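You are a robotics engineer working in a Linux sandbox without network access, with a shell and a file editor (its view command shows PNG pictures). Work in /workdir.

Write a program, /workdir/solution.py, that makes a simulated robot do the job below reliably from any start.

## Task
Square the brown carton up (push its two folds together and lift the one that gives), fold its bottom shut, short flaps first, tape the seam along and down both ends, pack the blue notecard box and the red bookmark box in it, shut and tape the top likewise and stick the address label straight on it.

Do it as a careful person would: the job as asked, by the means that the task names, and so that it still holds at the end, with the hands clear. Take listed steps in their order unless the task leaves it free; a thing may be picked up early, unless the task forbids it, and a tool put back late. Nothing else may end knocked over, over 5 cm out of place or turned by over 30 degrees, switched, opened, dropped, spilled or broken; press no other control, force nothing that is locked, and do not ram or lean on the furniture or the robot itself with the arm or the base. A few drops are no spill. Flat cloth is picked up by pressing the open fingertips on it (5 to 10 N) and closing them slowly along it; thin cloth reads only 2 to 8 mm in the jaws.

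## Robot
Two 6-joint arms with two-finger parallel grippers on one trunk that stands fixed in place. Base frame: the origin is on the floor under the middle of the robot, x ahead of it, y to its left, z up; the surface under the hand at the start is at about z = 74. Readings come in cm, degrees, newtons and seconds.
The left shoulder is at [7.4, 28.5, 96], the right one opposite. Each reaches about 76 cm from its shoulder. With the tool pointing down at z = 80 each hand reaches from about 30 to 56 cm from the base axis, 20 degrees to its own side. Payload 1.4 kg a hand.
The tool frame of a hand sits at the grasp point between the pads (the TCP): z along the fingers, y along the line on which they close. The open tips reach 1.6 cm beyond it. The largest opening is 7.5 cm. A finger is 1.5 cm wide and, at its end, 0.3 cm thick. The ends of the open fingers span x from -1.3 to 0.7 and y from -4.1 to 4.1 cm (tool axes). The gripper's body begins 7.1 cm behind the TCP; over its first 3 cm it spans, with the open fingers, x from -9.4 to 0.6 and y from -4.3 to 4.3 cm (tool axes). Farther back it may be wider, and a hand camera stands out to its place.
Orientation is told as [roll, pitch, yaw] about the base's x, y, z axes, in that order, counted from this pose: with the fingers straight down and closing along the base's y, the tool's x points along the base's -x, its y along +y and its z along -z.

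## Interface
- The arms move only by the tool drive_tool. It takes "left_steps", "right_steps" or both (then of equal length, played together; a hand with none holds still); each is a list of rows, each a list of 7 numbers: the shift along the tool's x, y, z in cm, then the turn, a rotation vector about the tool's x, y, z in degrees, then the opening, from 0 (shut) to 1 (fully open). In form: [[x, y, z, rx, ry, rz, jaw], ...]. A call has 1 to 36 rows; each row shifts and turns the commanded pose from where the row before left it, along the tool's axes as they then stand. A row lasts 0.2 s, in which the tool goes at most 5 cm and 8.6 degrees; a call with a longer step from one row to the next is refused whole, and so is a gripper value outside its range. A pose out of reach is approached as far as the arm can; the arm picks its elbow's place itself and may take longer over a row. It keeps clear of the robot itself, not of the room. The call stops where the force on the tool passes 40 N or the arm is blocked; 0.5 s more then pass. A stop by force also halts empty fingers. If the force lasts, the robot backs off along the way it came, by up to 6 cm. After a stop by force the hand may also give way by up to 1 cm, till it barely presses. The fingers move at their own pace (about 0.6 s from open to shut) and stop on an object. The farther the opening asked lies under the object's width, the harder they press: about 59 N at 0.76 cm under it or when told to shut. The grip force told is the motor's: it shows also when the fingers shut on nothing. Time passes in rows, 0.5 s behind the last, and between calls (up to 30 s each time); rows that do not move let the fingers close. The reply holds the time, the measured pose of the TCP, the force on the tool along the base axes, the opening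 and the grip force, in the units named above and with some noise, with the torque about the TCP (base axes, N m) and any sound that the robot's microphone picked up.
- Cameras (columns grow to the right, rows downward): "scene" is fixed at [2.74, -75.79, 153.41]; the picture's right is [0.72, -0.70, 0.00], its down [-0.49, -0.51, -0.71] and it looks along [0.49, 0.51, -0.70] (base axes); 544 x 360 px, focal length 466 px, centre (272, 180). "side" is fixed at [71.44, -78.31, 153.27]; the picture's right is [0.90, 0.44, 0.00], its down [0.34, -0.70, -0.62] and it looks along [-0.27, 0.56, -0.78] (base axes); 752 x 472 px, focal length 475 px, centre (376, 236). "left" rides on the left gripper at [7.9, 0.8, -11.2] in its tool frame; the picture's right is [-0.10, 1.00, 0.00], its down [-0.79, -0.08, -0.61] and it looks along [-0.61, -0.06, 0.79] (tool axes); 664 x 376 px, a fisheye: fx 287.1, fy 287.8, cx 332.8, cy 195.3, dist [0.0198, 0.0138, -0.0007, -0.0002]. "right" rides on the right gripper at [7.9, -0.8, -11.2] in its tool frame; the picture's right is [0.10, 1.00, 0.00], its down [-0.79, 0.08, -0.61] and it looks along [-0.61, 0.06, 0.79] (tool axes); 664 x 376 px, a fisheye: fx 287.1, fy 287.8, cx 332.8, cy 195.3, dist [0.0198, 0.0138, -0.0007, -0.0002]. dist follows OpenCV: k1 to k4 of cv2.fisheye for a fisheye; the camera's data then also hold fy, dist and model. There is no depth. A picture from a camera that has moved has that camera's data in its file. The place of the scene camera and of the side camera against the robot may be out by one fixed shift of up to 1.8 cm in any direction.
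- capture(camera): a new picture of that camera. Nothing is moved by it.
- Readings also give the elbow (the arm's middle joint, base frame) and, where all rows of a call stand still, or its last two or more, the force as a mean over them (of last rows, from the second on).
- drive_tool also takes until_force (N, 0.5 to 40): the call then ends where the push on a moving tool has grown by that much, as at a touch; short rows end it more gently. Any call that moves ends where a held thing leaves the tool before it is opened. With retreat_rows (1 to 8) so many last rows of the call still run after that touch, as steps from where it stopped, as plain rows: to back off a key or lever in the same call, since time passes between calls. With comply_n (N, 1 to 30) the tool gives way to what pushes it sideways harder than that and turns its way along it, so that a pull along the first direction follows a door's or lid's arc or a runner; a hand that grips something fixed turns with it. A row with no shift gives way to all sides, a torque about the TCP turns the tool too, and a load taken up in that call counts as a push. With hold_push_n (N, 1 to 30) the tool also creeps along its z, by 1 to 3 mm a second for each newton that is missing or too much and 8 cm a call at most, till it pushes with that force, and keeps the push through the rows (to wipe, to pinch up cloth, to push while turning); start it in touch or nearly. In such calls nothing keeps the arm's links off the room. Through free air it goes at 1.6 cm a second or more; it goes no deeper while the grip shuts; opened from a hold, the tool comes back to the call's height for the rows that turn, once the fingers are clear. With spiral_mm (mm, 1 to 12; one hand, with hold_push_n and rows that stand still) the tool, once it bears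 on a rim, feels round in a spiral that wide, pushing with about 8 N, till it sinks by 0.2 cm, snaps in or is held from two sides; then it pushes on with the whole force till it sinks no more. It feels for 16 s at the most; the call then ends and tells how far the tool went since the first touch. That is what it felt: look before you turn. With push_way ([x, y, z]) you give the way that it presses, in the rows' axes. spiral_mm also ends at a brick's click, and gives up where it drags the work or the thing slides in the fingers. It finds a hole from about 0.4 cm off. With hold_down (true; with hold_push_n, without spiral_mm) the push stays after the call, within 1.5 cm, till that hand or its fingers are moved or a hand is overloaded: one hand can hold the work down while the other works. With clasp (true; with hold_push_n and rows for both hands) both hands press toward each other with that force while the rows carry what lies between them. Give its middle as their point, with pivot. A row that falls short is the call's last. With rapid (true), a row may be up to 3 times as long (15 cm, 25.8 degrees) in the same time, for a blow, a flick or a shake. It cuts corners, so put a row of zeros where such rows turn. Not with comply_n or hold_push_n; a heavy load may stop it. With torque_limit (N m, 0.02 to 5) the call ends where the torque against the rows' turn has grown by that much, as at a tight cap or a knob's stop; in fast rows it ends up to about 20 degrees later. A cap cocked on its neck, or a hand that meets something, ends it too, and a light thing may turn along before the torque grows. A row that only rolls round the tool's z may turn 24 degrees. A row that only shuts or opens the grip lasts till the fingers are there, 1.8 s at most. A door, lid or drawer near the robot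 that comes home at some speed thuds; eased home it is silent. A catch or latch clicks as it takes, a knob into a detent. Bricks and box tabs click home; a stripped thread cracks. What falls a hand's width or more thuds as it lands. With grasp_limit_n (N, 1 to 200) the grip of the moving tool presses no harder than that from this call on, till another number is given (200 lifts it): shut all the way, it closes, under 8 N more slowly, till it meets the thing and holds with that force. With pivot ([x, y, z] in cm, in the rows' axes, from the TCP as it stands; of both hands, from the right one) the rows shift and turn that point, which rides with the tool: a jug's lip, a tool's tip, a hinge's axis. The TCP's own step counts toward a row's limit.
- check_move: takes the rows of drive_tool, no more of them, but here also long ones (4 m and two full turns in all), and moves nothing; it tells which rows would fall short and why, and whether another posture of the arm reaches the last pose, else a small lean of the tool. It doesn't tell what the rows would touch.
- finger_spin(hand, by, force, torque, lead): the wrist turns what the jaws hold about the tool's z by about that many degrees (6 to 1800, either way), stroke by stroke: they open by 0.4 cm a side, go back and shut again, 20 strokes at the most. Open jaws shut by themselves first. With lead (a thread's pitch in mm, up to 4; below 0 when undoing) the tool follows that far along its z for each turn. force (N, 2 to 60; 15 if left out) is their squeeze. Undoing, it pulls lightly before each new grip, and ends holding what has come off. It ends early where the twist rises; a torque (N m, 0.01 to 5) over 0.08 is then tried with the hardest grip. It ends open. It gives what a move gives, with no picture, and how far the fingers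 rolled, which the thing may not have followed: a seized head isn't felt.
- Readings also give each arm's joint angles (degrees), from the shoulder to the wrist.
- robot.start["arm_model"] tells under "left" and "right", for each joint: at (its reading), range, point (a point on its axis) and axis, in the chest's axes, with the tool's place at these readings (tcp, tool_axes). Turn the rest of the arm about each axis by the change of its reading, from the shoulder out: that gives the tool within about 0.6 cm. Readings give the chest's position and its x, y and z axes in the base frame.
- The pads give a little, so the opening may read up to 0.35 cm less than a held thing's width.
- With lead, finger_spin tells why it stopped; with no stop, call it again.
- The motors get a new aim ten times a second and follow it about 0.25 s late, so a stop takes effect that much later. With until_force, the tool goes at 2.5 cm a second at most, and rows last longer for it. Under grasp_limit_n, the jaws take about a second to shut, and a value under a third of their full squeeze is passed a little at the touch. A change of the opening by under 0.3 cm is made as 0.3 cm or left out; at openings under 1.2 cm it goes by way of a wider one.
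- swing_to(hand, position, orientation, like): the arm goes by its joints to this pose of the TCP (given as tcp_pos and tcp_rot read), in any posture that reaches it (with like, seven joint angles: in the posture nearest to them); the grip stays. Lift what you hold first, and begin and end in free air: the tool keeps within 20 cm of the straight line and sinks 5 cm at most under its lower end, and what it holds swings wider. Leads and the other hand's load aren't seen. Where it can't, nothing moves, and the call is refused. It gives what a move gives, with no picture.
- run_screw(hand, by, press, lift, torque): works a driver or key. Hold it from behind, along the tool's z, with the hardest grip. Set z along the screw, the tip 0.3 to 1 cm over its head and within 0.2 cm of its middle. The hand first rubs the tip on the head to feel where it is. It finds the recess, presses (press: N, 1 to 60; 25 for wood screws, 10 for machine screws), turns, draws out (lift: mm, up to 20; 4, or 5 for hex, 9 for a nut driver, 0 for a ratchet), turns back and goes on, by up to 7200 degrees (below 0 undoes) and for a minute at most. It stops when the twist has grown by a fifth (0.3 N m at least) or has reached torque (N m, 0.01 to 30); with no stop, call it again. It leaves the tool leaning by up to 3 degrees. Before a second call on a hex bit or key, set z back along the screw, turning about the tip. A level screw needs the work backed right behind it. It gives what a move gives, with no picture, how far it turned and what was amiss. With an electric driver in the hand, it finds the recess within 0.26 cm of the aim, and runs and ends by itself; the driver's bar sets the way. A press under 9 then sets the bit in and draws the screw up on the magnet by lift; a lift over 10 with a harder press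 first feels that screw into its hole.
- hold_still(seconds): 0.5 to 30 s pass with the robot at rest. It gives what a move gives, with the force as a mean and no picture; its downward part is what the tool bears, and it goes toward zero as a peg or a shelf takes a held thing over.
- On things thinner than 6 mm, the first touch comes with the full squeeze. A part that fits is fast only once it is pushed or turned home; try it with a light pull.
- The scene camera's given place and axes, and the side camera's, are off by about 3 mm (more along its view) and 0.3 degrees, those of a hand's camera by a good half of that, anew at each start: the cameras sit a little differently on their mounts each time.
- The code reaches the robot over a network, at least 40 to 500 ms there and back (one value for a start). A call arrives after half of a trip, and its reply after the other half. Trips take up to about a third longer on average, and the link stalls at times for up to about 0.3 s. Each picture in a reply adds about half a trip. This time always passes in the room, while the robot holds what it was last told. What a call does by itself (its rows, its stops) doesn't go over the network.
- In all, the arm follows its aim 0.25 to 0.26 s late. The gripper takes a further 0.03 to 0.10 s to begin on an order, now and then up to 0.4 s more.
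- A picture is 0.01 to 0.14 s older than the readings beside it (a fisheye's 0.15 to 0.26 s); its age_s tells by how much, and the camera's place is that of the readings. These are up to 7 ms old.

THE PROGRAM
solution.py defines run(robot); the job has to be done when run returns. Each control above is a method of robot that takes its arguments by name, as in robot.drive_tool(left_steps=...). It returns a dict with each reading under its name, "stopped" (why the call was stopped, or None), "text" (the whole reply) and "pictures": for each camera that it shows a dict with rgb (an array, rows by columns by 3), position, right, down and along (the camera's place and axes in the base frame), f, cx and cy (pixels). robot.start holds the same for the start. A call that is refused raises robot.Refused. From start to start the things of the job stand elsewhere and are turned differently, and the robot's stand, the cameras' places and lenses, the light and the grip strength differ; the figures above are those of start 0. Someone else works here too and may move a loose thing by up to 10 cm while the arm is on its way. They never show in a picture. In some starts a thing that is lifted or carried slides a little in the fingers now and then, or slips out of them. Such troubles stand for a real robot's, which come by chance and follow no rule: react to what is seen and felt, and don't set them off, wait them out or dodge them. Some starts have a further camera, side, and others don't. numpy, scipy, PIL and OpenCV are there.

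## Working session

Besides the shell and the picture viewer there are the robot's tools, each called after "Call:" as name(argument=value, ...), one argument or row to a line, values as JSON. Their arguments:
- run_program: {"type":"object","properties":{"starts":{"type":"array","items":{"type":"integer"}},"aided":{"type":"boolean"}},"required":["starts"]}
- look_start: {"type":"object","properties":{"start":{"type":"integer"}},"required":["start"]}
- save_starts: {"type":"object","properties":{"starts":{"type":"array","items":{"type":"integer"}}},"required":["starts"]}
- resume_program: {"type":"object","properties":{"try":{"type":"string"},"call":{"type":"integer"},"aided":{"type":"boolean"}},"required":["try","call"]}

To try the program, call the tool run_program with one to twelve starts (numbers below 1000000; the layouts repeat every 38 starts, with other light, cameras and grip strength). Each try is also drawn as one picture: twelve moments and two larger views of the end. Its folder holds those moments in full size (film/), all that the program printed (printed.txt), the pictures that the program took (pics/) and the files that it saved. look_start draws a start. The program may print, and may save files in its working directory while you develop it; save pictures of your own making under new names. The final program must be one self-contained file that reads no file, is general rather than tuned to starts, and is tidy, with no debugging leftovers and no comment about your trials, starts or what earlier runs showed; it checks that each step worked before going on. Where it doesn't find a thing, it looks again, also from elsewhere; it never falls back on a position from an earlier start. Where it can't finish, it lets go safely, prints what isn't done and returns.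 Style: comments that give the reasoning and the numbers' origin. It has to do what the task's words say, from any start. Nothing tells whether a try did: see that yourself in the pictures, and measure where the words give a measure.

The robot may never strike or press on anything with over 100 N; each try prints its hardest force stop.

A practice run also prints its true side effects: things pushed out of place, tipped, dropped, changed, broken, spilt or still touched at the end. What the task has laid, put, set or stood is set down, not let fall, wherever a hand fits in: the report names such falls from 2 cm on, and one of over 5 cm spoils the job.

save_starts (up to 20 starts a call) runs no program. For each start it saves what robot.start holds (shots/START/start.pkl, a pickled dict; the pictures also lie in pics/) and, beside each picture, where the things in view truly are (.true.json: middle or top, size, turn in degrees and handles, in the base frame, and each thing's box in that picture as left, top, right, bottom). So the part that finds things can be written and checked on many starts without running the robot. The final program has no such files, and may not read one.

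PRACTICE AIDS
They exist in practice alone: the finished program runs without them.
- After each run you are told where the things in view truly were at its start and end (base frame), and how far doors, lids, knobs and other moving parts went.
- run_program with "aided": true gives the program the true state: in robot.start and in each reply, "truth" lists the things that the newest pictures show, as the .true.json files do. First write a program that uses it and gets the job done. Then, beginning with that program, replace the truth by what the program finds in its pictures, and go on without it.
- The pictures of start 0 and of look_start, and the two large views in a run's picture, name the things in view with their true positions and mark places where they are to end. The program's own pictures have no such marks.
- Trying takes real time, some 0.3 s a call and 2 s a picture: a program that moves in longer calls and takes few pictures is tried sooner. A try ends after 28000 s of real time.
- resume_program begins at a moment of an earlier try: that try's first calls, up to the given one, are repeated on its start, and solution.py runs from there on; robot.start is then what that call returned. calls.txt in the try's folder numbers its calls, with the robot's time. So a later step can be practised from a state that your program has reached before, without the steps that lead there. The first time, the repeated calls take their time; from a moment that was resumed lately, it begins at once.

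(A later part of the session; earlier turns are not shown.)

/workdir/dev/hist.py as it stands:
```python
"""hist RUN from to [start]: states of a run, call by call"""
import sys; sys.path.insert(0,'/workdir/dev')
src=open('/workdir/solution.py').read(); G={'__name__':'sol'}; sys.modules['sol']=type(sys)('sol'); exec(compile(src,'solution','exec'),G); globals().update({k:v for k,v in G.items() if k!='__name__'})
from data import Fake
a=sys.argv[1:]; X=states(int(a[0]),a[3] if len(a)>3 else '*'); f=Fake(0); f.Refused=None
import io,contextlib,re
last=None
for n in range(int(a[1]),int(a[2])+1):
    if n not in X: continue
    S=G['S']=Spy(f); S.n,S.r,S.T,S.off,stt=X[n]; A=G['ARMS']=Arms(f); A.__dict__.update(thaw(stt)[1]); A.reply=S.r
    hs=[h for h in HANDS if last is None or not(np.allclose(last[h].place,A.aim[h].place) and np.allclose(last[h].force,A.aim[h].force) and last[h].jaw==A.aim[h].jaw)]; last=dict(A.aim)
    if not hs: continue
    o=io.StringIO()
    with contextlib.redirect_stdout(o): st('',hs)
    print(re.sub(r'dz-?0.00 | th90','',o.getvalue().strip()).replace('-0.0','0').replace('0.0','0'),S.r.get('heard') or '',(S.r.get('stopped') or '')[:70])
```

Call:
run_program(
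  starts=[5,8,17,33,2,6],
  aided=true,
)

```text
start 5: the program ran to its end; ended at 1152 s after 564 calls; force stops 0; side effects: none; picture: runs/087_start5/film.png
truly, at the start (base frame, cm): brown carton middle [44.4, -9.5, 74.2], turned -79.0 degrees; blue notecard box middle [39.5, 9.6, 75.6], turned -91.0 degrees; brown carton inside top [40.3, -10.3, 81.6], turned -79.0 degrees; red bookmark box middle [42.5, 21.4, 75.3], turned -135.0 degrees; address label middle [55.1, 14.3, 81.5], turned -114.0 degrees; brown carton left bottom flap middle [35.8, -7.9, 74.8], turned to 0.0 degrees (shut 90.0, open 0.0); brown carton front bottom flap middle [36.1, -11.2, 74.2], turned to 0.0 degrees (shut 90.0, open 0.0); brown carton left wall middle [43.8, -6.3, 74.8], turned to 2.0 degrees (shut 90.0, open 0.0); brown carton back bottom flap middle [38.9, -25.4, 75.1], turned to 0.0 degrees (shut 90.0, open 0.0); brown carton right bottom flap middle [39.9, -28.5, 74.4], turned to -0.0 degrees (shut 90.0, open 0.0); brown carton back wall middle [47.2, -23.7, 75.1], turned to 178.0 degrees (shut 90.0, open 0.0); brown carton left top flap middle [51.7, -4.8, 74.8], turned to 0.0 degrees (shut 90.0, open 0.0); brown carton front top flap middle [52.8, -7.9, 74.2], turned to 0.0 degrees (shut 90.0, open 0.0); brown carton right wall middle [47.8, -27.0, 74.4], turned to 2.0 degrees (shut 90.0, open 0.0); brown carton back top flap middle [55.5, -22.1, 75.1], turned to 0.0 degrees (shut 90.0, open 0.0); teal stream sample card middle [50.1, 73.2, 75.7], turned -89.0 degrees
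truly, at the end (base frame, cm): brown carton middle [51.9, -9.0, 79.0], turned -52.0 degrees; address label middle [43.3, -15.2, 84.0], turned -140.0 degrees; brown carton back wall middle [40.3, -18.4, 79.0], turned to 91.4 degrees (shut 90.0, open 0.0); brown carton back top flap middle [43.3, -16.1, 83.8], turned to 90.3 degrees (shut 90.0, open 0.0); red tape gun middle [49.4, -48.0, 76.9], turned 10.0 degrees; brown carton right top flap middle [50.3, -19.2, 83.4], turned to 89.9 degrees (shut 90.0, open 0.0); brown carton back bottom flap middle [43.3, -16.1, 74.2], turned to 90.0 degrees (shut 90.0, open 0.0); brown carton left top flap middle [41.9, -8.1, 83.4], turned to 89.9 degrees (shut 90.0, open 0.0)
truly, parts that move: brown carton left bottom flap turns from 90 (shut) to 0 (open) degrees: 0 at the start, -16.6 to 145.3 on the way, 89.7 at the end; brown carton front bottom flap turns from 90 (shut) to 0 (open) degrees: 0 at the start, -1.4 to 90.3 on the way, 90.1 at the end; brown carton left wall turns from 90 (shut) to 0 (open) degrees: 2 at the start, 2 to 100.2 on the way, 88.6 at the end; brown carton back bottom flap turns from 90 (shut) to 0 (open) degrees: 0 at the start, -29.1 to 90.3 on the way, 90 at the end; brown carton right bottom flap turns from 90 (shut) to 0 (open) degrees: -0 at the start, -0 to 140.6 on the way, 89.7 at the end; brown carton back wall turns from 90 (shut) to 0 (open) degrees: 178 at the start, 79.8 to 178 on the way, 91.4 at the end; brown carton left top flap turns from 90 (shut) to 0 (open) degrees: 0 at the start, -8.6 to 143.3 on the way, 89.9 at the end; brown carton front top flap turns from 90 (shut) to 0 (open) degrees: 0 at the start, -29.4 to 90.3 on the way, 90.2 at the end

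start 8: the program ran to its end; ended at 469 s after 234 calls; force stops 1, the hardest at 40 N; side effects: none; picture: runs/087_start8/film.png
truly, at the start (base frame, cm): brown carton middle [41.9, -12.1, 74.2], turned -96.0 degrees; blue notecard box middle [35.6, 11.3, 75.6], turned -56.0 degrees; brown carton inside top [37.7, -11.6, 81.6], turned -96.0 degrees; red bookmark box middle [38.7, 27.1, 75.3], turned -160.0 degrees; address label middle [57.9, 4.0, 81.5], turned -74.0 degrees; brown carton front bottom flap middle [33.5, -11.1, 74.2], turned to 0.0 degrees (shut 90.0, open 0.0); brown carton left bottom flap middle [34.2, -7.9, 74.8], turned to 0.0 degrees (shut 90.0, open 0.0); brown carton back bottom flap middle [31.8, -25.5, 75.1], turned to 0.0 degrees (shut 90.0, open 0.0); brown carton left wall middle [42.3, -8.8, 74.8], turned to 2.0 degrees (shut 90.0, open 0.0); brown carton back wall middle [40.3, -26.5, 75.1], turned to 178.0 degrees (shut 90.0, open 0.0); brown carton right bottom flap middle [31.9, -28.8, 74.4], turned to -0.0 degrees (shut 90.0, open 0.0); brown carton right wall middle [39.9, -29.7, 74.4], turned to 2.0 degrees (shut 90.0, open 0.0); brown carton left top flap middle [50.4, -9.7, 74.8], turned to 0.0 degrees (shut 90.0, open 0.0); brown carton front top flap middle [50.4, -13.0, 74.2], turned to 0.0 degrees (shut 90.0, open 0.0); brown carton back top flap middle [48.8, -27.4, 75.1], turned to 0.0 degrees (shut 90.0, open 0.0); brown carton right top flap middle [48.0, -30.6, 74.4], turned to -0.0 degrees (shut 90.0, open 0.0)
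truly, at the end (base frame, cm): brown carton middle [40.9, -26.0, 86.1], turned -51.0 degrees; blue notecard box middle [32.8, 15.8, 75.6], turned 0.0 degrees; brown carton inside top [46.6, -21.2, 90.4], turned -51.0 degrees; red bookmark box middle [38.7, 27.1, 75.3], turned -160.0 degrees; address label middle [57.9, 4.0, 81.5], turned -74.0 degrees; brown carton front bottom flap middle [40.8, -26.0, 94.7], turned to -0.3 degrees (shut 90.0, open 0.0); brown carton front top flap middle [40.9, -25.9, 77.6], turned to 1.1 degrees (shut 90.0, open 0.0); red tape gun middle [38.2, -58.1, 76.9], turned 30.0 degrees; brown carton left bottom flap middle [42.2, -16.2, 90.2], turned to 95.2 degrees (shut 90.0, open 0.0); brown carton left wall middle [40.0, -13.2, 86.1], turned to 87.3 degrees (shut 90.0, open 0.0); brown carton right bottom flap middle [51.5, -26.9, 91.7], turned to 72.0 degrees (shut 90.0, open 0.0); brown carton right wall middle [53.6, -29.7, 86.1], turned to 87.3 degrees (shut 90.0, open 0.0); brown carton left top flap middle [40.0, -13.3, 78.0], turned to 0.8 degrees (shut 90.0, open 0.0); brown carton right top flap middle [53.6, -29.8, 78.0], turned to 0.0 degrees (shut 90.0, open 0.0)
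truly, parts that move: brown carton front bottom flap turns from 90 (shut) to 0 (open) degrees: 0 at the start, -6.3 to 0.7 on the way, -0.3 at the end; brown carton left bottom flap turns from 90 (shut) to 0 (open) degrees: 0 at the start, -20.4 to 138.5 on the way, 95.2 at the end; brown carton back bottom flap turns from 90 (shut) to 0 (open) degrees: 0 at the start, -27.4 to 0 on the way, -11.1 at the end; brown carton left wall turns from 90 (shut) to 0 (open) degrees: 2 at the start, 2 to 105.3 on the way, 87.3 at the end; brown carton back wall turns from 90 (shut) to 0 (open) degrees: 178 at the start, 74.7 to 178 on the way, 92.7 at the end; brown carton right bottom flap turns from 90 (shut) to 0 (open) degrees: -0 at the start, -0.5 to 134.8 on the way, 72 at the end; brown carton right wall turns from 90 (shut) to 0 (open) degrees: 2 at the start, 2 to 105.3 on the way, 87.3 at the end; brown carton left top flap turns from 90 (shut) to 0 (open) degrees: 0 at the start, 0 to 0.9 on the way, 0.8 at the end

start 17: the program ran to its end; ended at 1261 s after 514 calls; force stops 0; side effects: none; picture: runs/087_start17/film.png
truly, at the start (base frame, cm): brown carton middle [38.0, -10.3, 74.2], turned -67.0 degrees; blue notecard box middle [39.5, 10.7, 75.6], turned 97.0 degrees; brown carton inside top [34.1, -11.9, 81.6], turned -67.0 degrees; red bookmark box middle [45.7, 23.7, 75.3], turned -98.0 degrees; address label middle [54.7, 11.3, 81.5], turned -117.0 degrees; brown carton left bottom flap middle [29.2, -10.5, 74.8], turned to 0.0 degrees (shut 90.0, open 0.0); brown carton front bottom flap middle [30.1, -13.6, 74.2], turned to 0.0 degrees (shut 90.0, open 0.0); brown carton left wall middle [36.7, -7.3, 74.8], turned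 to 2.0 degrees (shut 90.0, open 0.0); brown carton back bottom flap middle [35.8, -26.9, 75.1], turned to 0.0 degrees (shut 90.0, open 0.0); brown carton left top flap middle [44.1, -4.1, 74.8], turned to 0.0 degrees (shut 90.0, open 0.0); brown carton front top flap middle [45.8, -6.9, 74.2], turned to 0.0 degrees (shut 90.0, open 0.0); brown carton back wall middle [43.6, -23.6, 75.1], turned to 178.0 degrees (shut 90.0, open 0.0); brown carton back top flap middle [51.5, -20.2, 75.1], turned to 0.0 degrees (shut 90.0, open 0.0); brown carton right top flap middle [52.4, -23.4, 74.4], turned to -0.0 degrees (shut 90.0, open 0.0); label feeder middle [57.8, 9.7, 77.7], turned -117.0 degrees; red tape gun middle [44.5, -47.6, 76.9], turned 10.0 degrees
truly, at the end (base frame, cm): brown carton middle [38.6, -16.6, 79.0], turned -40.0 degrees; blue notecard box middle [32.9, -25.2, 76.3], turned 51.0 degrees; address label middle [54.7, 11.3, 81.5], turned -117.0 degrees; brown carton back top flap middle [29.2, -28.0, 87.5], turned to 2.3 degrees (shut 90.0, open 0.0); brown carton back wall middle [29.1, -28.1, 79.0], turned to 90.2 degrees (shut 90.0, open 0.0); brown carton left top flap middle [28.5, -17.9, 83.8], turned to 84.1 degrees (shut 90.0, open 0.0); brown carton right top flap middle [39.3, -26.9, 83.8], turned to 83.7 degrees (shut 90.0, open 0.0); brown carton left wall middle [25.6, -15.6, 79.0], turned to 89.8 degrees (shut 90.0, open 0.0); brown carton front top flap middle [37.5, -18.0, 87.1], turned to 28.0 degrees (shut 90.0, open 0.0); brown carton right wall middle [42.1, -29.2, 79.0], turned to 89.8 degrees (shut 90.0, open 0.0); brown carton right bottom flap middle [39.3, -26.8, 74.5], turned to 89.7 degrees (shut 90.0, open 0.0); red tape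 gun middle [38.3, -57.3, 76.9], turned 29.0 degrees
truly, parts that move: brown carton left bottom flap turns from 90 (shut) to 0 (open) degrees: 0 at the start, -16.4 to 145.3 on the way, 89.7 at the end; brown carton front bottom flap turns from 90 (shut) to 0 (open) degrees: 0 at the start, -1.4 to 90.3 on the way, 90 at the end; brown carton left wall turns from 90 (shut) to 0 (open) degrees: 2 at the start, 2 to 101.5 on the way, 89.8 at the end; brown carton back bottom flap turns from 90 (shut) to 0 (open) degrees: 0 at the start, -25.6 to 90.3 on the way, 90.1 at the end; brown carton left top flap turns from 90 (shut) to 0 (open) degrees: 0 at the start, -8.4 to 142.9 on the way, 84.1 at the end; brown carton front top flap turns from 90 (shut) to 0 (open) degrees: 0 at the start, -29.5 to 51.5 on the way, 28 at the end; brown carton back wall turns from 90 (shut) to 0 (open) degrees: 178 at the start, 78.5 to 178 on the way, 90.2 at the end; brown carton back top flap turns from 90 (shut) to 0 (open) degrees: 0 at the start, 0 to 8.6 on the way, 2.3 at the end

start 33: the program ran to its end; ended at 894 s after 436 calls; force stops 0; side effects: none; picture: runs/087_start33/film.png
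truly, at the start (base frame, cm): brown carton middle [46.6, -14.8, 74.2], turned -90.0 degrees; blue notecard box middle [41.0, 21.1, 75.6], turned 99.0 degrees; brown carton inside top [42.4, -14.8, 81.6], turned -90.0 degrees; red bookmark box middle [41.6, 9.8, 75.3], turned 139.0 degrees; address label middle [56.7, 9.0, 81.5], turned -90.0 degrees; brown carton left bottom flap middle [38.5, -11.5, 74.8], turned to 0.0 degrees (shut 90.0, open 0.0); brown carton front bottom flap middle [38.1, -14.8, 74.2], turned to 0.0 degrees (shut 90.0, open 0.0); brown carton left wall middle [46.6, -11.5, 74.8], turned to 2.0 degrees (shut 90.0, open 0.0); brown carton back bottom flap middle [38.1, -29.2, 75.1], turned to 0.0 degrees (shut 90.0, open 0.0); brown carton back wall middle [46.6, -29.2, 75.1], turned to 178.0 degrees (shut 90.0, open 0.0); brown carton left top flap middle [54.7, -11.5, 74.8], turned to 0.0 degrees (shut 90.0, open 0.0); brown carton front top flap middle [55.1, -14.8, 74.2], turned to 0.0 degrees (shut 90.0, open 0.0); brown carton right wall middle [46.6, -32.5, 74.4], turned to 2.0 degrees (shut 90.0, open 0.0); brown carton back top flap middle [55.1, -29.2, 75.1], turned to 0.0 degrees (shut 90.0, open 0.0); label feeder middle [60.2, 9.0, 77.7], turned -90.0 degrees
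truly, at the end (base frame, cm): brown carton middle [29.9, -10.9, 86.1], turned -66.0 degrees; blue notecard box middle [41.0, 21.1, 75.6], turned 99.0 degrees; brown carton inside top [36.7, -7.8, 90.4], turned -66.0 degrees; red bookmark box middle [53.0, 24.6, 75.3], turned -135.0 degrees; address label middle [56.7, 9.0, 81.5], turned -90.0 degrees; brown carton right wall middle [41.1, -17.8, 86.1], turned to 88.2 degrees (shut 90.0, open 0.0); brown carton right bottom flap middle [39.7, -14.4, 90.6], turned to 90.0 degrees (shut 90.0, open 0.0); brown carton front bottom flap middle [33.2, -9.4, 90.9], turned to 90.3 degrees (shut 90.0, open 0.0); brown carton front top flap middle [30.0, -10.8, 77.6], turned to 1.3 degrees (shut 90.0, open 0.0); brown carton right top flap middle [41.1, -17.7, 78.0], turned to 1.1 degrees (shut 90.0, open 0.0); red tape gun middle [51.0, -28.8, 82.7], turned 144.0 degrees; brown carton left wall middle [32.4, 1.7, 86.1], turned to 88.2 degrees (shut 90.0, open 0.0); brown carton back bottom flap middle [40.2, -6.7, 90.9], turned to 90.3 degrees (shut 90.0, open 0.0); brown carton left bottom flap middle [33.8, -1.7, 90.6], turned to 90.0 degrees (shut 90.0, open 0.0)
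truly, parts that move: brown carton left bottom flap turns from 90 (shut) to 0 (open) degrees: 0 at the start, -17 to 144.2 on the way, 90 at the end; brown carton front bottom flap turns from 90 (shut) to 0 (open) degrees: 0 at the start, -4 to 90.3 on the way, 90.3 at the end; brown carton left wall turns from 90 (shut) to 0 (open) degrees: 2 at the start, 2 to 103 on the way, 88.2 at the end; brown carton back bottom flap turns from 90 (shut) to 0 (open) degrees: 0 at the start, -25.3 to 90.3 on the way, 90.3 at the end; brown carton back wall turns from 90 (shut) to 0 (open) degrees: 178 at the start, 77 to 178 on the way, 91.8 at the end; brown carton left top flap turns from 90 (shut) to 0 (open) degrees: 0 at the start, 0 to 1.3 on the way, 0.6 at the end; brown carton front top flap turns from 90 (shut) to 0 (open) degrees: 0 at the start, -0.5 to 3.4 on the way, 1.3 at the end; brown carton right wall turns from 90 (shut) to 0 (open) degrees: 2 at the start, 2 to 103 on the way, 88.2 at the end

start 2: the program ran to its end; ended at 1061 s after 506 calls; force stops 0; side effects: none; picture: runs/087_start2/film.png
truly, at the start (base frame, cm): brown carton middle [41.3, -8.2, 74.2], turned -99.0 degrees; blue notecard box middle [36.7, 18.8, 75.6], turned -68.0 degrees; brown carton inside top [37.1, -7.6, 81.6], turned -99.0 degrees; red bookmark box middle [45.1, 33.5, 75.3], turned -93.0 degrees; address label middle [57.6, 18.1, 81.5], turned -97.0 degrees; brown carton front bottom flap middle [32.9, -6.9, 74.2], turned to 0.0 degrees (shut 90.0, open 0.0); brown carton left bottom flap middle [33.8, -3.8, 74.8], turned to 0.0 degrees (shut 90.0, open 0.0); brown carton back bottom flap middle [30.7, -21.3, 75.1], turned to 0.0 degrees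 (shut 90.0, open 0.0); brown carton left wall middle [41.8, -5.0, 74.8], turned to 2.0 degrees (shut 90.0, open 0.0); brown carton back wall middle [39.1, -22.6, 75.1], turned to 178.0 degrees (shut 90.0, open 0.0); brown carton right bottom flap middle [30.6, -24.6, 74.4], turned to -0.0 degrees (shut 90.0, open 0.0); brown carton right wall middle [38.6, -25.8, 74.4], turned to 2.0 degrees (shut 90.0, open 0.0); brown carton left top flap middle [49.8, -6.2, 74.8], turned to 0.0 degrees (shut 90.0, open 0.0); brown carton front top flap middle [49.7, -9.5, 74.2], turned to 0.0 degrees (shut 90.0, open 0.0); brown carton back top flap middle [47.5, -23.8, 75.1], turned to 0.0 degrees (shut 90.0, open 0.0); label feeder middle [61.1, 17.6, 77.7], turned -97.0 degrees
truly, at the end (base frame, cm): brown carton middle [43.2, -14.6, 79.0], turned -57.0 degrees; blue notecard box middle [35.1, -20.9, 76.3], turned -144.0 degrees; red bookmark box middle [40.5, -17.0, 76.0], turned -146.0 degrees; address label middle [57.6, 18.1, 81.5], turned -97.0 degrees; brown carton back top flap middle [30.8, -22.7, 87.5], turned to 1.1 degrees (shut 90.0, open 0.0); brown carton back wall middle [30.8, -22.8, 79.0], turned to 90.4 degrees (shut 90.0, open 0.0); brown carton right top flap middle [40.8, -24.6, 83.6], turned to 86.7 degrees (shut 90.0, open 0.0); red tape gun middle [38.2, -55.0, 76.9], turned 29.0 degrees; brown carton right wall middle [42.8, -27.7, 79.0], turned to 89.6 degrees (shut 90.0, open 0.0); brown carton back bottom flap middle [33.9, -20.7, 74.2], turned to 89.9 degrees (shut 90.0, open 0.0); brown carton left top flap middle [33.2, -12.8, 83.6], turned to 87.2 degrees (shut 90.0, open 0.0); brown carton front top flap middle [40.8, -16.2, 86.1], turned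 to 51.2 degrees (shut 90.0, open 0.0); brown carton right bottom flap middle [40.8, -24.6, 74.6], turned to 89.7 degrees (shut 90.0, open 0.0); brown carton left wall middle [31.2, -9.7, 79.0], turned to 89.6 degrees (shut 90.0, open 0.0); brown carton left bottom flap middle [33.2, -12.8, 74.6], turned to 89.7 degrees (shut 90.0, open 0.0)
truly, parts that move: brown carton front bottom flap turns from 90 (shut) to 0 (open) degrees: 0 at the start, -1.4 to 90.3 on the way, 90.1 at the end; brown carton left bottom flap turns from 90 (shut) to 0 (open) degrees: 0 at the start, -16.9 to 147.1 on the way, 89.7 at the end; brown carton back bottom flap turns from 90 (shut) to 0 (open) degrees: 0 at the start, -26.1 to 90.3 on the way, 89.9 at the end; brown carton left wall turns from 90 (shut) to 0 (open) degrees: 2 at the start, 2 to 100.8 on the way, 89.6 at the end; brown carton back wall turns from 90 (shut) to 0 (open) degrees: 178 at the start, 79.2 to 178 on the way, 90.4 at the end; brown carton right bottom flap turns from 90 (shut) to 0 (open) degrees: -0 at the start, -0 to 145.6 on the way, 89.7 at the end; brown carton right wall turns from 90 (shut) to 0 (open) degrees: 2 at the start, 2 to 100.8 on the way, 89.6 at the end; brown carton left top flap turns from 90 (shut) to 0 (open) degrees: 0 at the start, -8.7 to 143.9 on the way, 87.2 at the end

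start 6: the program ran to its end; ended at 1679 s after 925 calls; force stops 0; side effects: none; picture: runs/087_start6/film.png
truly, at the start (base frame, cm): brown carton middle [48.1, -11.2, 74.2], turned -89.0 degrees; blue notecard box middle [36.7, 5.5, 75.6], turned 6.0 degrees; brown carton inside top [43.9, -11.3, 81.6], turned -89.0 degrees; red bookmark box middle [50.5, 25.3, 75.3], turned -172.0 degrees; address label middle [62.1, 9.9, 81.5], turned -101.0 degrees; brown carton left bottom flap middle [39.9, -8.2, 74.8], turned to 0.0 degrees (shut 90.0, open 0.0); brown carton front bottom flap middle [39.6, -11.4, 74.2], turned to 0.0 degrees (shut 90.0, open 0.0); brown carton back bottom flap middle [39.9, -25.9, 75.1], turned to 0.0 degrees (shut 90.0, open 0.0); brown carton left wall middle [48.0, -7.9, 74.8], turned to 2.0 degrees (shut 90.0, open 0.0); brown carton right bottom flap middle [40.4, -29.2, 74.4], turned to -0.0 degrees (shut 90.0, open 0.0); brown carton back wall middle [48.4, -25.7, 75.1], turned to 178.0 degrees (shut 90.0, open 0.0); brown carton right wall middle [48.5, -29.0, 74.4], turned to 2.0 degrees (shut 90.0, open 0.0); brown carton left top flap middle [56.1, -7.7, 74.8], turned to 0.0 degrees (shut 90.0, open 0.0); label feeder middle [65.5, 9.2, 77.7], turned -101.0 degrees; brown carton front top flap middle [56.6, -11.0, 74.2], turned to 0.0 degrees (shut 90.0, open 0.0); brown carton back top flap middle [56.9, -25.5, 75.1], turned to 0.0 degrees (shut 90.0, open 0.0)
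truly, at the end (base frame, cm): brown carton middle [51.7, -8.6, 79.0], turned -53.0 degrees; address label middle [62.1, 9.9, 81.5], turned -101.0 degrees; brown carton back wall middle [40.0, -17.8, 79.0], turned to 91.6 degrees (shut 90.0, open 0.0); brown carton back top flap middle [43.0, -15.6, 83.8], turned to 90.3 degrees (shut 90.0, open 0.0); brown carton right top flap middle [50.0, -18.8, 83.4], turned to 90.0 degrees (shut 90.0, open 0.0); brown carton back bottom flap middle [43.0, -15.6, 74.2], turned to 90.0 degrees (shut 90.0, open 0.0); red tape gun middle [49.2, -57.7, 76.9], turned 43.0 degrees; brown carton left top flap middle [41.8, -7.5, 83.4], turned to 90.0 degrees (shut 90.0, open 0.0)
truly, parts that move: brown carton left bottom flap turns from 90 (shut) to 0 (open) degrees: 0 at the start, -17 to 144.8 on the way, 89.7 at the end; brown carton front bottom flap turns from 90 (shut) to 0 (open) degrees: 0 at the start, -3.1 to 90.3 on the way, 90.2 at the end; brown carton back bottom flap turns from 90 (shut) to 0 (open) degrees: 0 at the start, -24.9 to 90.3 on the way, 90 at the end; brown carton left wall turns from 90 (shut) to 0 (open) degrees: 2 at the start, 2 to 101.8 on the way, 88.4 at the end; brown carton right bottom flap turns from 90 (shut) to 0 (open) degrees: -0 at the start, -0 to 137.1 on the way, 89.7 at the end; brown carton back wall turns from 90 (shut) to 0 (open) degrees: 178 at the start, 78.2 to 178 on the way, 91.6 at the end; brown carton right wall turns from 90 (shut) to 0 (open) degrees: 2 at the start, 2 to 101.8 on the way, 88.4 at the end; brown carton left top flap turns from 90 (shut) to 0 (open) degrees: 0 at the start, -8.1 to 144.3 on the way, 90 at the end
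```

```bash
cd /workdir; ./lg 87 | cut -c1-190 | grep -v SHORT
```

```text
--- 087_start17
offset [-0.4 -0.1 0]
 =0@56 =1@74 =2@92
 #139 seen [36.0 -16.2 81.2] hd71 c79 [0 0 0 0] m0.99 | [35.7 -16.3 81.5] hd71 sh78
 =3@139
 #156 seen [41.0 -13.7 86.2] hd129 c109 [0 0 0 0] m0.99 | [40.9 -14.0 86.1] hd128 sh70 B:0,0,0,-9 T:-0,0,2,0
 =4@156
 #178 seen [40.9 -14.1 86.2] hd129 c93 [87 76 -3 -9] m0.98 | [40.9 -14.3 86.1] hd128 sh87 B:87,77,1,-9 T:-0,0,0,1
 =5@178
 #208 seen [40.3 -13.8 86.2] hd129 c94 [84 87 47 50] m0.96 | [40.3 -14.0 86.1] hd128 sh87 B:89,89,49,49 T:-0,0,1,1
 =6@208
 #277 seen [39.5 -11.7 86.2] hd130 c93 [90 90 90 90] m1.00 | [39.5 -11.9 86.1] hd130 sh87 T:-0,0,-0,1
 =7@286
 #299 seen [41.4 -10.8 86.2] hd104 c93 [90 90 90 90] m0.99 | [41.2 -10.9 86.1] hd104 sh87 T:-0,0,0,1
 #315 seen [43.8 -10.7 81.2] hd105 c91 [90 90 90 90] m0.98 | [43.7 -10.7 81.6] hd104 sh87 T:-0,0,-0,1
 =8@315
 #332 seen [35.6 -5.8 79.0] hd100 c88 [0 0 0 0] m0.99 | [35.4 -6.0 79.0] hd99 sh87 T:-0,0,-8,1
 =9@332 =10@353 =11@373
 #395 seen [44.3 -14.0 79.0] hd126 c88 [ 74 94 -2 -11] m0.96 | [44.2 -14.3 79.0] hd126 sh87 T:81,74,-11,0
 =12@395
 #425 seen [40.8 -16.7 79.0] hd134 c91 [77 86 -2 24] m0.95 | [40.6 -17.0 79.0] hd133 sh90 T:84,83,25,0
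Trying again: a long flap has sprung back
 #461 seen [37.2 -19.1 79.0] hd136 c91 [95 81 -1 26] m0.95 | [37.1 -19.4 79.0] hd135 sh90 T:84,83,27,1
Trying again: a long flap has sprung back
 #496 seen [34.1 -21.8 79.0] hd139 c91 [86 83 2 25] m0.95 | [33.9 -21.9 79.0] hd138 sh90 T:84,83,27,2
Trying again: a long flap has sprung back
Not done 13 folding the top's long flaps: the right hand cannot reach [ 29 -28 95] #508
--- 087_start2
offset [0.6 -0.1 0]
 =0@56 =1@74 =2@74
 #110 seen [40.1 -9.8 81.2] hd73 c77 [0 0 0 0] m1.00 | [39.9 -9.9 81.5] hd72 sh78
 =3@110
 #127 seen [41.0 -14.1 86.2] hd129 c109 [0 0 0 0] m0.99 | [40.9 -14.2 86.1] hd129 sh70 B:0,-0,0,-9 T:-0,0,1,-0
 =4@127
 #148 seen [41.0 -14.3 86.2] hd128 c94 [96 88 1 -9] m0.99 | [41.0 -14.3 86.1] hd127 sh87 B:87,79,1,-10 T:-0,0,0,1
 =5@148
 #178 seen [40.5 -14.2 86.2] hd127 c93 [85 87 46 48] m0.96 | [40.5 -14.3 86.1] hd126 sh88 B:88,88,48,48 T:-0,0,1,1
 =6@178
 #247 seen [37.6 -10.9 86.2] hd130 c92 [90 90 90 90] m1.00 | [37.5 -11.1 86.1] hd129 sh88
 =7@256
Trying again: the right hand finds no free way to [ 29 -20 104]
 #283 seen [50.8 2.5 81.1] hd121 c95 [90 90 90 90] m0.86! | [50.8 2.3 81.6] hd124 sh88 T:-1,0,2,1
 =8@283
 #299 seen [36.6 -4.0 79.0] hd99 c89 [0 0 0 0] m0.99 | [36.5 -4.2 79.0] hd98 sh88 T:-1,0,-3,1
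 =9@299 =10@320 =11@340
 #362 seen [45.2 -14.1 79.0] hd126 c89 [88 79 -2 -5] m0.95 | [45.2 -14.2 79.0] hd126 sh88 T:81,74,-3,1
 =12@362
 #392 seen [41.6 -15.8 79.0] hd126 c90 [86 95 0 45] m0.94 | [41.6 -15.9 79.0] hd125 sh90 T:87,86,48,1
Trying again: a long flap has sprung back
 #428 seen [40.3 -16.8 79.0] hd125 c90 [79 69 0 45] m0.94 | [40.4 -16.8 79.0] hd124 sh90 T:87,86,49,1
Trying again: a long flap has sprung back
 #464 seen [39.0 -17.6 79.0] hd124 c91 [91 84 -1 48] m0.95 | [39.0 -17.7 79.0] hd123 sh90 T:87,87,50,1
Trying again: a long flap has sprung back
 #500 seen [37.6 -18.7 79.0] hd124 c91 [78 83 -1 48] m0.94 | [37.6 -18.8 79.0] hd123 sh90 T:87,87,51,1
Not done 13 folding the top's long flaps: a long flap has sprung back #500
--- 087_start33
offset [0.4 0 0]
 =0@56 =1@74 =2@92
 #128 seen [38.8 -10.9 81.2] hd77 c78 [0 0 0 0] m0.99 | [38.6 -10.8 81.5] hd76 sh78 T:1,-0,0,-1
 =3@128
 #145 seen [42.0 -14.3 86.2] hd126 c109 [0 0 0 0] m0.98 | [42.0 -14.4 86.1] hd126 sh71 B:0,-0,0,-8 T:1,0,1,-0
 =4@145
 #166 seen [42.3 -14.9 86.2] hd126 c93 [ 77 70 -1 -12] m0.97 | [42.3 -15.0 86.1] hd125 sh87 B:87,74,1,-10 T:1,0,1,1
 =5@166
 #196 seen [41.8 -14.3 86.2] hd125 c93 [84 86 47 48] m0.95 | [41.8 -14.4 86.1] hd124 sh88 B:88,88,49,48 T:1,0,1,1
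 =6@196
 #246 STOP stopped in row 7 (right hand): the held thing left the tool; the commanded pose is now the measured one
Trying again: stopped in row 7 (right hand): the held thing left the tool; the commanded pose is now the measured one
Trying again: the tape gun is not to be seen
Trying again: the tape gun is not to be seen
Not done 7 taping the bottom: the tape gun is not to be seen #430
--- 087_start5
offset [0.1 -0.1 0]
 =0@56 =1@74 =2@92
 #128 seen [38.5 -13.1 81.2] hd81 c76 [0 0 0 0] m0.99 | [38.4 -12.9 81.5] hd80 sh77 T:4,-0,0,-1
 =3@128
 #145 seen [41.4 -14.2 86.2] hd129 c110 [0 0 0 0] m0.99 | [41.3 -14.3 86.1] hd129 sh70 B:0,-0,1,-9 T:4,0,1,-1
 =4@145
 #166 seen [41.5 -15.1 86.2] hd131 c93 [ 93 94 0 -11] m0.98 | [41.6 -15.0 86.1] hd129 sh87 B:86,76,1,-11 T:4,0,0,1
 =5@166
 #196 seen [41.0 -15.2 86.2] hd130 c92 [86 87 49 48] m0.94 | [41.0 -15.1 86.1] hd129 sh89 B:88,88,48,47 T:4,0,1,1
 =6@196
 #265 seen [40.7 -14.7 86.2] hd130 c92 [90 90 90 90] m0.99 | [40.8 -14.7 86.1] hd129 sh89 T:4,0,1,1
 =7@274
 #286 seen [40.8 -14.1 86.2] hd106 c92 [90 90 90 90] m0.99 | [40.8 -14.2 86.1] hd105 sh89 T:4,0,1,1
 #301 seen [43.8 -13.2 81.2] hd108 c92 [90 90 90 90] m0.97 | [43.7 -13.3 81.6] hd107 sh89 T:4,0,1,1
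 =8@301
 #318 seen [37.4 -3.9 79.0] hd88 c88 [0 0 0 0] m0.99 | [37.4 -3.9 79.0] hd88 sh89 T:4,0,-8,1
 =9@318 =10@339 =11@359
 #380 seen [46.3 -13.7 79.0] hd127 c89 [ 64 59 -1 -11] m0.96 | [46.4 -13.7 79.0] hd126 sh89 T:80,79,-10,2
 =12@380
 #410 seen [46.2 -13.8 79.0] hd128 c89 [86 85 45 47] m0.93 | [46.3 -13.8 79.0] hd128 sh89 T:88,88,48,47
 =13@410
 #480 seen [46.2 -13.8 79.0] hd127 c89 [90 90 90 90] m1.00 | [46.2 -13.8 79.0] hd128 sh89 T:90,90,90,90
 =14@489 =15@528
 #537 seen [46.1 -13.7 79.0] hd128 c89 [90 90 90 90] m0.98 | [46.2 -13.8 79.0] hd128 sh89 T:90,90,90,90
label [-0.02 0.57 0 ] 1.6249239567476934
 =16@540 =17@558
--- 087_start6
offset [-0.4 -0.2 0]
 =0@56 =1@74 =2@92
 #128 seen [42.9 -10.4 81.2] hd82 c76 [0 0 0 0] m0.83! | [43.0 -10.3 81.5] hd81 sh78 T:1,-0,0,0
 =3@128
 #144 seen [40.7 -14.8 86.2] hd128 c110 [0 0 0 0] m0.98 | [40.6 -14.8 86.1] hd128 sh70 B:0,-0,0,-7 T:0,-0,2,0
 =4@144
 #166 seen [41.1 -15.6 86.2] hd127 c92 [66 85 -2 -9] m0.96 | [41.0 -15.5 86.1] hd126 sh87 B:87,74,1,-10 T:0,0,1,2
 =5@166
 #196 seen [40.7 -15.1 86.2] hd127 c93 [84 86 48 48] m0.91 | [40.8 -15.2 86.1] hd126 sh88 B:88,88,48,48 T:0,0,1,2
 =6@196
 #237 STOP stopped in row 4 (left hand): the arm was blocked (arm near the other arm); the commanded pose is now the measured one
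 #267 seen [39.2 -12.8 86.2] hd133 c92 [90 90 90 90] m0.95 | [39.1 -12.8 86.1] hd133 sh88 T:0,0,0,1
 #278 STOP stopped in row 22 (left hand): the arm was blocked (hand on something outside); the commanded pose is now the measured one
 #335 STOP stopped in row 5 (right hand): the held thing left the tool; the commanded pose is now the measured one
Trying again: stopped in row 5 (right hand): the held thing left the tool; the commanded pose is now the measured one
 #374 seen [38.9 -9.5 86.2] hd135 c92 [90 90 90 90] m0.96 | [38.9 -9.4 86.1] hd136 sh88 T:0,0,-0,1
 #453 seen [38.5 -9.0 86.2] hd137 c92 [90 90 90 90] m0.95 | [38.4 -8.9 86.1] hd137 sh88 T:0,0,1,0
 #513 STOP stopped in row 20 (right hand): the held thing left the tool; the commanded pose is now the measured one
Trying again: stopped in row 20 (right hand): the held thing left the tool; the commanded pose is now the measured one
 #552 seen [38.0 -8.1 86.2] hd139 c92 [90 90 90 90] m0.93 | [38.0 -8.1 86.1] hd139 sh88
 =7@561
 #573 seen [39.6 -10.2 86.2] hd107 c93 [90 90 90 90] m0.96 | [39.6 -10.1 86.1] hd107 sh88
 #589 seen [41.9 -9.9 81.2] hd108 c91 [90 90 90 90] m0.86! | [42.0 -9.8 81.6] hd107 sh88 T:0,0,0,1
 =8@589
 #606 seen [38.7 -3.6 79.0] hd100 c88 [0 0 0 0] m0.97 | [38.6 -3.6 79.0] hd99 sh88 T:0,0,-7,1
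 =9@606 =10@627 =11@648
 #669 seen [45.4 -13.2 79.0] hd127 c88 [103 85 -2 -12] m0.91 | [45.4 -13.3 79.0] hd126 sh88 T:80,80,-10,1
 =12@669
 #699 seen [45.3 -13.3 79.0] hd127 c89 [87 85 45 47] m0.91 | [45.3 -13.3 79.0] hd127 sh88 T:88,88,47,47
 =13@699
 #721 STOP stopped in row 9 (right hand): the held thing left the tool; the commanded pose is now the measured one
Trying again: stopped in row 9 (right hand): the held thing left the tool; the commanded pose is now the measured one
 #742 seen [45.5 -13.4 79.0] hd127 c88 [90 90 90 90] m0.91 | [45.5 -13.5 79.0] hd127 sh88 T:88,88,53,53
 #819 seen [45.5 -13.3 79.0] hd127 c88 [90 90 90 90] m0.96 | [45.5 -13.4 79.0] hd127 sh88 T:90,90,90,90
 =14@829
Trying again: the label is not in the left hand
Trying again: the label is not in the left hand
Trying again: the label is not in the left hand
Not done 15 sticking the label on: the label is not in the left hand #919
--- 087_start8
offset [0.1 0.1 0]
 =0@56 =1@74 =2@92
 #113 STOP stopped in row 5 (left hand): the force on the tool passed its limit at 40 N (the readings are from after the stop); the commanded pose is now the measured one
 #127 seen [39.9 -11.8 81.3] hd87 c80 [0 0 0 0] m0.99 | [39.9 -11.7 81.5] hd88 sh79 T:1,-0,0,-1
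 =3@127
 #144 seen [41.9 -14.2 86.2] hd128 c109 [0 0 0 0] m0.99 | [42.1 -14.3 86.1] hd127 sh71 B:-0,-0,1,-7 T:1,-0,1,-1
 =4@144
 #164 seen [42.7 -15.2 86.2] hd128 c96 [ 14 39 -1 -10] m0.99 | [42.8 -15.1 86.1] hd127 sh84 B:15,41,-0,-8 T:1,0,-1,2
Trying again: the short flaps have not gone in
 #185 seen [44.5 -17.9 86.2] hd128 c99 [ 46 118 0 -6] m0.97 | [44.6 -17.9 86.1] hd128 sh82 B:-3,32,0,-8 T:1,0,0,1
Trying again: the short flaps have not gone in
 #206 seen [45.7 -20.7 86.2] hd127 c100 [ 47 127 0 2] m0.97 | [46.0 -20.8 86.1] hd127 sh80 B:-3,21,-0,-8 T:1,0,-1,1
Trying again: the short flaps have not gone in
 #228 seen [46.7 -21.4 86.2] hd131 c92 [ 52 82 -2 -12] m0.99 | [46.9 -21.3 86.1] hd129 sh87 B:95,72,-0,-11 T:1,0,1,1
Not done 5 folding the bottom's short flaps: the short flaps have not gone in #228
```

View /workdir/runs/087_start5/film.png

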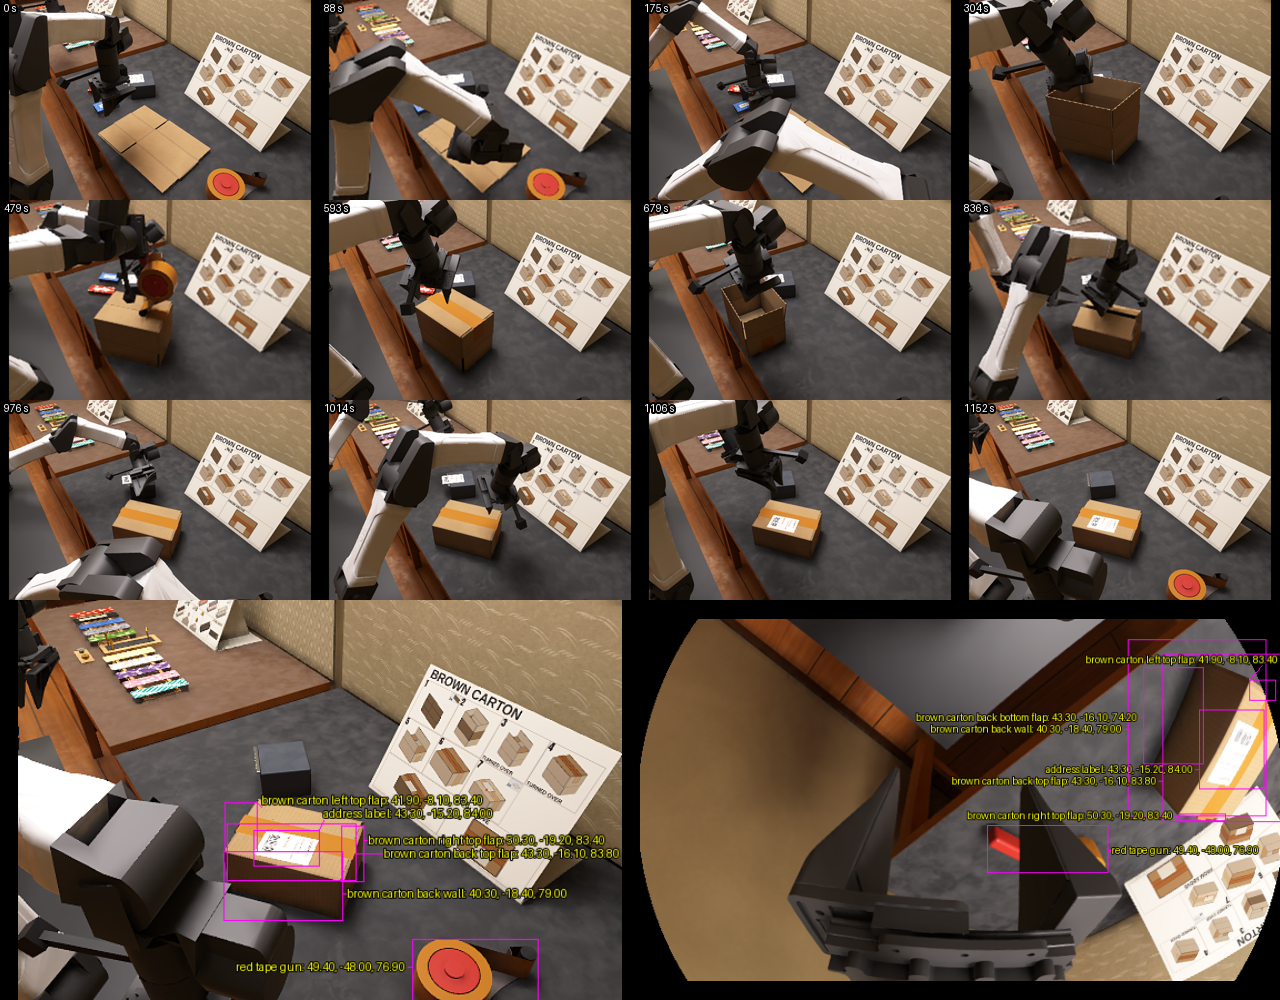

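```bash
cd /workdir && cp solution.py /tmp/sol087.py; python3 dev/hist.py 87 363 384 2 2>&1 | sed 's/ B:90,90,90,90//; s/th-90//' | cut -c1-150; echo; python3 dev/hist.py 87 381 402 5 2>&1 | sed 's/ B:90,90,90,90//; s/th-90//' | cut -c1-150 | head -14
```

```text
#363  c[45.2 -14.2 79.0] hd126  sh88 T:81,74,-3,1 L e[-0.2 -0.1 0.3] F[1.7 -1.7 -1.5] w5.3 R e[-0.1 -0.2 1.4] F[1.7 2.9 -7.2] w2.6  
#364  c[45.2 -14.2 79.0] hd126  sh88 T:81,74,-3,1 R e[0.4 0.1 2.2] F[2.6 1.0 -9.0] w7.5  
#365  c[45.2 -14.2 79.0] hd126  sh88 T:81,74,-3,1 L e[-0.2 0.1 0] F[1.5 -1.6 -1.5] w5.3  
#366  c[45.2 -14.3 79.0] hd126  sh88 T:81,74,-5,1 L e[-0.2 0 0] F[1.0 -1.0 -1.0] w0.2  
#367  c[45.2 -14.3 79.0] hd126  sh88 T:82,83,-5,1 R e[0.1 -0.2 1.8] F[3.1 1.4 -10.9] w7.5  
#368  c[45.1 -14.2 79.0] hd127  sh90 T:87,87,50,1 L e[-0.1 -0.1 0.1] F[0.7 -0.3 -9.4] w0.2  
#369  c[45.1 -14.2 79.0] hd127  sh90 T:87,87,50,1 R e[0.5 0 2.1] F[0.8 1.7 -8.9] w7.5  
#370  c[45.1 -14.2 79.0] hd127  sh90 T:87,87,50,1 L e[-0.2 -0.2 0.1] F[-0.5 -1.7 -9.7] w0.2 R e[1.7 0.6 2.8] F[1.2 1.9 -8.0] w7.5  
#371  c[44.5 -14.7 79.0] hd125  sh90 T:87,87,51,1 L e[-0.7 -0.7 0.1] F[-1.8 -4.2 -10.4] w0.2 R e[3.8 1.6 4.2] F[2.1 2.5 -8.1] w7.5  
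#372  c[43.8 -15.3 79.0] hd124  sh90 T:87,87,51,1 L e[-1.2 -1.3 0.1] F[-1.6 -5.1 -10.9] w0.2 R e[4.7 2.0 4.5] F[2.2 2.3 -7.8] w7.5  
#373  c[43.7 -15.4 79.0] hd124  sh90 T:87,87,51,1 L e[-1.2 -1.4 0.1] F[-1.1 -4.8 -10.9] w0.2 R e[4.0 1.6 3.5] F[2.1 2.2 -8.1] w7.5  
#374  c[43.7 -15.4 79.0] hd124  sh90 T:87,87,50,1 L e[-1.2 -1.3 0] F[0.2 -4.0 -10.8] w0.2 R e[3.5 1.2 2.1] F[1.0 1.5 -7.9] w7.5  
#375  c[43.7 -15.4 79.0] hd124  sh90 T:87,87,50,1 L e[-0.8 -0.8 0.1] F[3.9 -1.1 -1.8] w0.2 R e[3.7 0.8 2.1] F[-2.9 -0.4 -14.0] w6.7  
#376  c[42.9 -15.6 79.0] hd124  sh90 T:87,87,52,1 L e[-0.5 -0.4 0] F[2.8 -1.0 -1.3] w2.2  
#377  c[42.2 -15.7 79.0] hd124  sh90 T:87,87,53,1 L e[-0.2 -0.1 -0.2] F[1.2 -0.5 -0.4] w2.2  
#378  c[42.2 -15.7 79.0] hd124  sh90 T:88,88,71,1 R e[1.3 -0.1 -0.6] F[-2.1 -0.7 -11.5] w6.7  
#379  c[42.2 -15.7 79.0] hd124  sh90 T:89,89,76,1 R e[0.8 -0.3 -0.5] F[-1.6 -0.4 -12.0] w5.6  
#380  c[42.2 -15.7 79.0] hd124  sh90 T:89,89,82,1 R e[0.4 -0.5 -0.5] F[-1.3 -0.1 -12.3] w4.7  
#381  c[42.2 -15.7 79.0] hd124  sh90 T:90,90,89,1 R e[0.2 -0.6 -0.5] F[-1.1 -0.1 -12.7] w4.1  
#382  c[42.2 -15.7 79.0] hd124  sh90 T:90,90,90,1 R e[0.3 -0.6 0.4] F[-0.9 0.4 -15.9] w3.8  
#383  c[41.6 -15.9 79.0] hd125  sh90 T:87,86,48,1 R e[0.3 -0.1 1.8] F[0.5 1.6 -7.9] w7.5  
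#384  c[41.6 -15.9 79.0] hd125  sh90 T:87,86,48,1 L e[0 0 -0.3] F[-0.5 0.2 0.9] w2.2  

#381  c[46.4 -13.7 79.0] hd126  sh89 T:80,79,-10,2 L e[0 0 -0.1] F[-0.5 0.5 0.4] w5.3 R e[0.1 -0.2 0.1] F[0 0.3 -0.3] w2.6  
#382  c[46.4 -13.7 79.0] hd126  sh89 T:80,79,-10,2 R e[0.1 -0.1 0.3] F[0.3 0.4 -1.3] w7.5  
#383  c[46.4 -13.7 79.0] hd126  sh89 T:80,79,-10,2 L e[0 0.1 -0.4] F[-1.0 1.0 1.3] w5.3  
#384  c[46.4 -13.8 79.0] hd127  sh89 T:80,79,-11,2 L e[0.1 0 -0.3] F[-1.5 1.2 1.5] w0.3  
#385  c[46.4 -13.8 79.0] hd127  sh89 T:95,96,-11,2 R e[-0.7 -0.6 0] F[1.2 1.1 -3.6] w7.5  
#386  c[46.4 -13.8 79.0] hd127  sh89 T:96,96,51,2 L e[0.3 0.2 -0.3] F[-4.1 2.2 -6.5] w0.2  
#387  c[46.4 -13.8 79.0] hd127  sh89 T:88,86,51,2 R e[0 0 0.2] F[0.1 0.2 -1.1] w7.5  
#388  c[46.4 -13.8 79.0] hd127  sh89 T:88,86,51,5 L e[0.3 0.1 -0.3] F[-6.0 1.3 -6.2] w0.2 R e[0.4 0.1 0.5] F[1.2 1.2 -1.2] w7.5  
#389  c[46.4 -13.8 79.0] hd127  sh89 T:88,86,51,15 L e[0.3 0.1 -0.3] F[-8.6 -1.4 -6.6] w0.3 R e[0.5 0.1 0.4] F[4.3 3.5 -1.7] w7.5  
#390  c[46.4 -13.8 79.0] hd127  sh89 T:88,86,51,26 L e[0.2 0 -0.3] F[-9.9 -2.2 -6.5] w0.3 R e[0.5 0.2 0.2] F[5.4 4.1 -2.6] w7.5  
#391  c[46.4 -13.8 79.0] hd128  sh89 T:88,87,51,41 L e[0.2 0 -0.3] F[-9.5 -1.9 -6.5] w0.3 R e[0.6 0.3 0.2] F[4.7 3.5 -4.1] w7.5  
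#392  c[46.4 -13.8 79.0] hd128  sh89 T:88,88,51,57 L e[0.2 0 -0.3] F[-8.4 -1.0 -6.5] w0.3 R e[0.9 0.5 0.1] F[3.3 2.3 -5.4] w7.5  
#393  c[46.3 -13.8 79.0] hd127  sh89 T:88,88,50,56 L e[0.3 0.3 -0.3] F[-2.9 1.3 1.7] w0.2 R e[0.5 -0.1 -0.4] F[-0.9 -0.1 -8.5] w6.8  
#394  c[46.3 -13.8 79.0] hd127  sh89 T:88,88,51,56 L e[0.3 0.3 -0.2] F[-2.9 1.2 1.5] w2.2  
```

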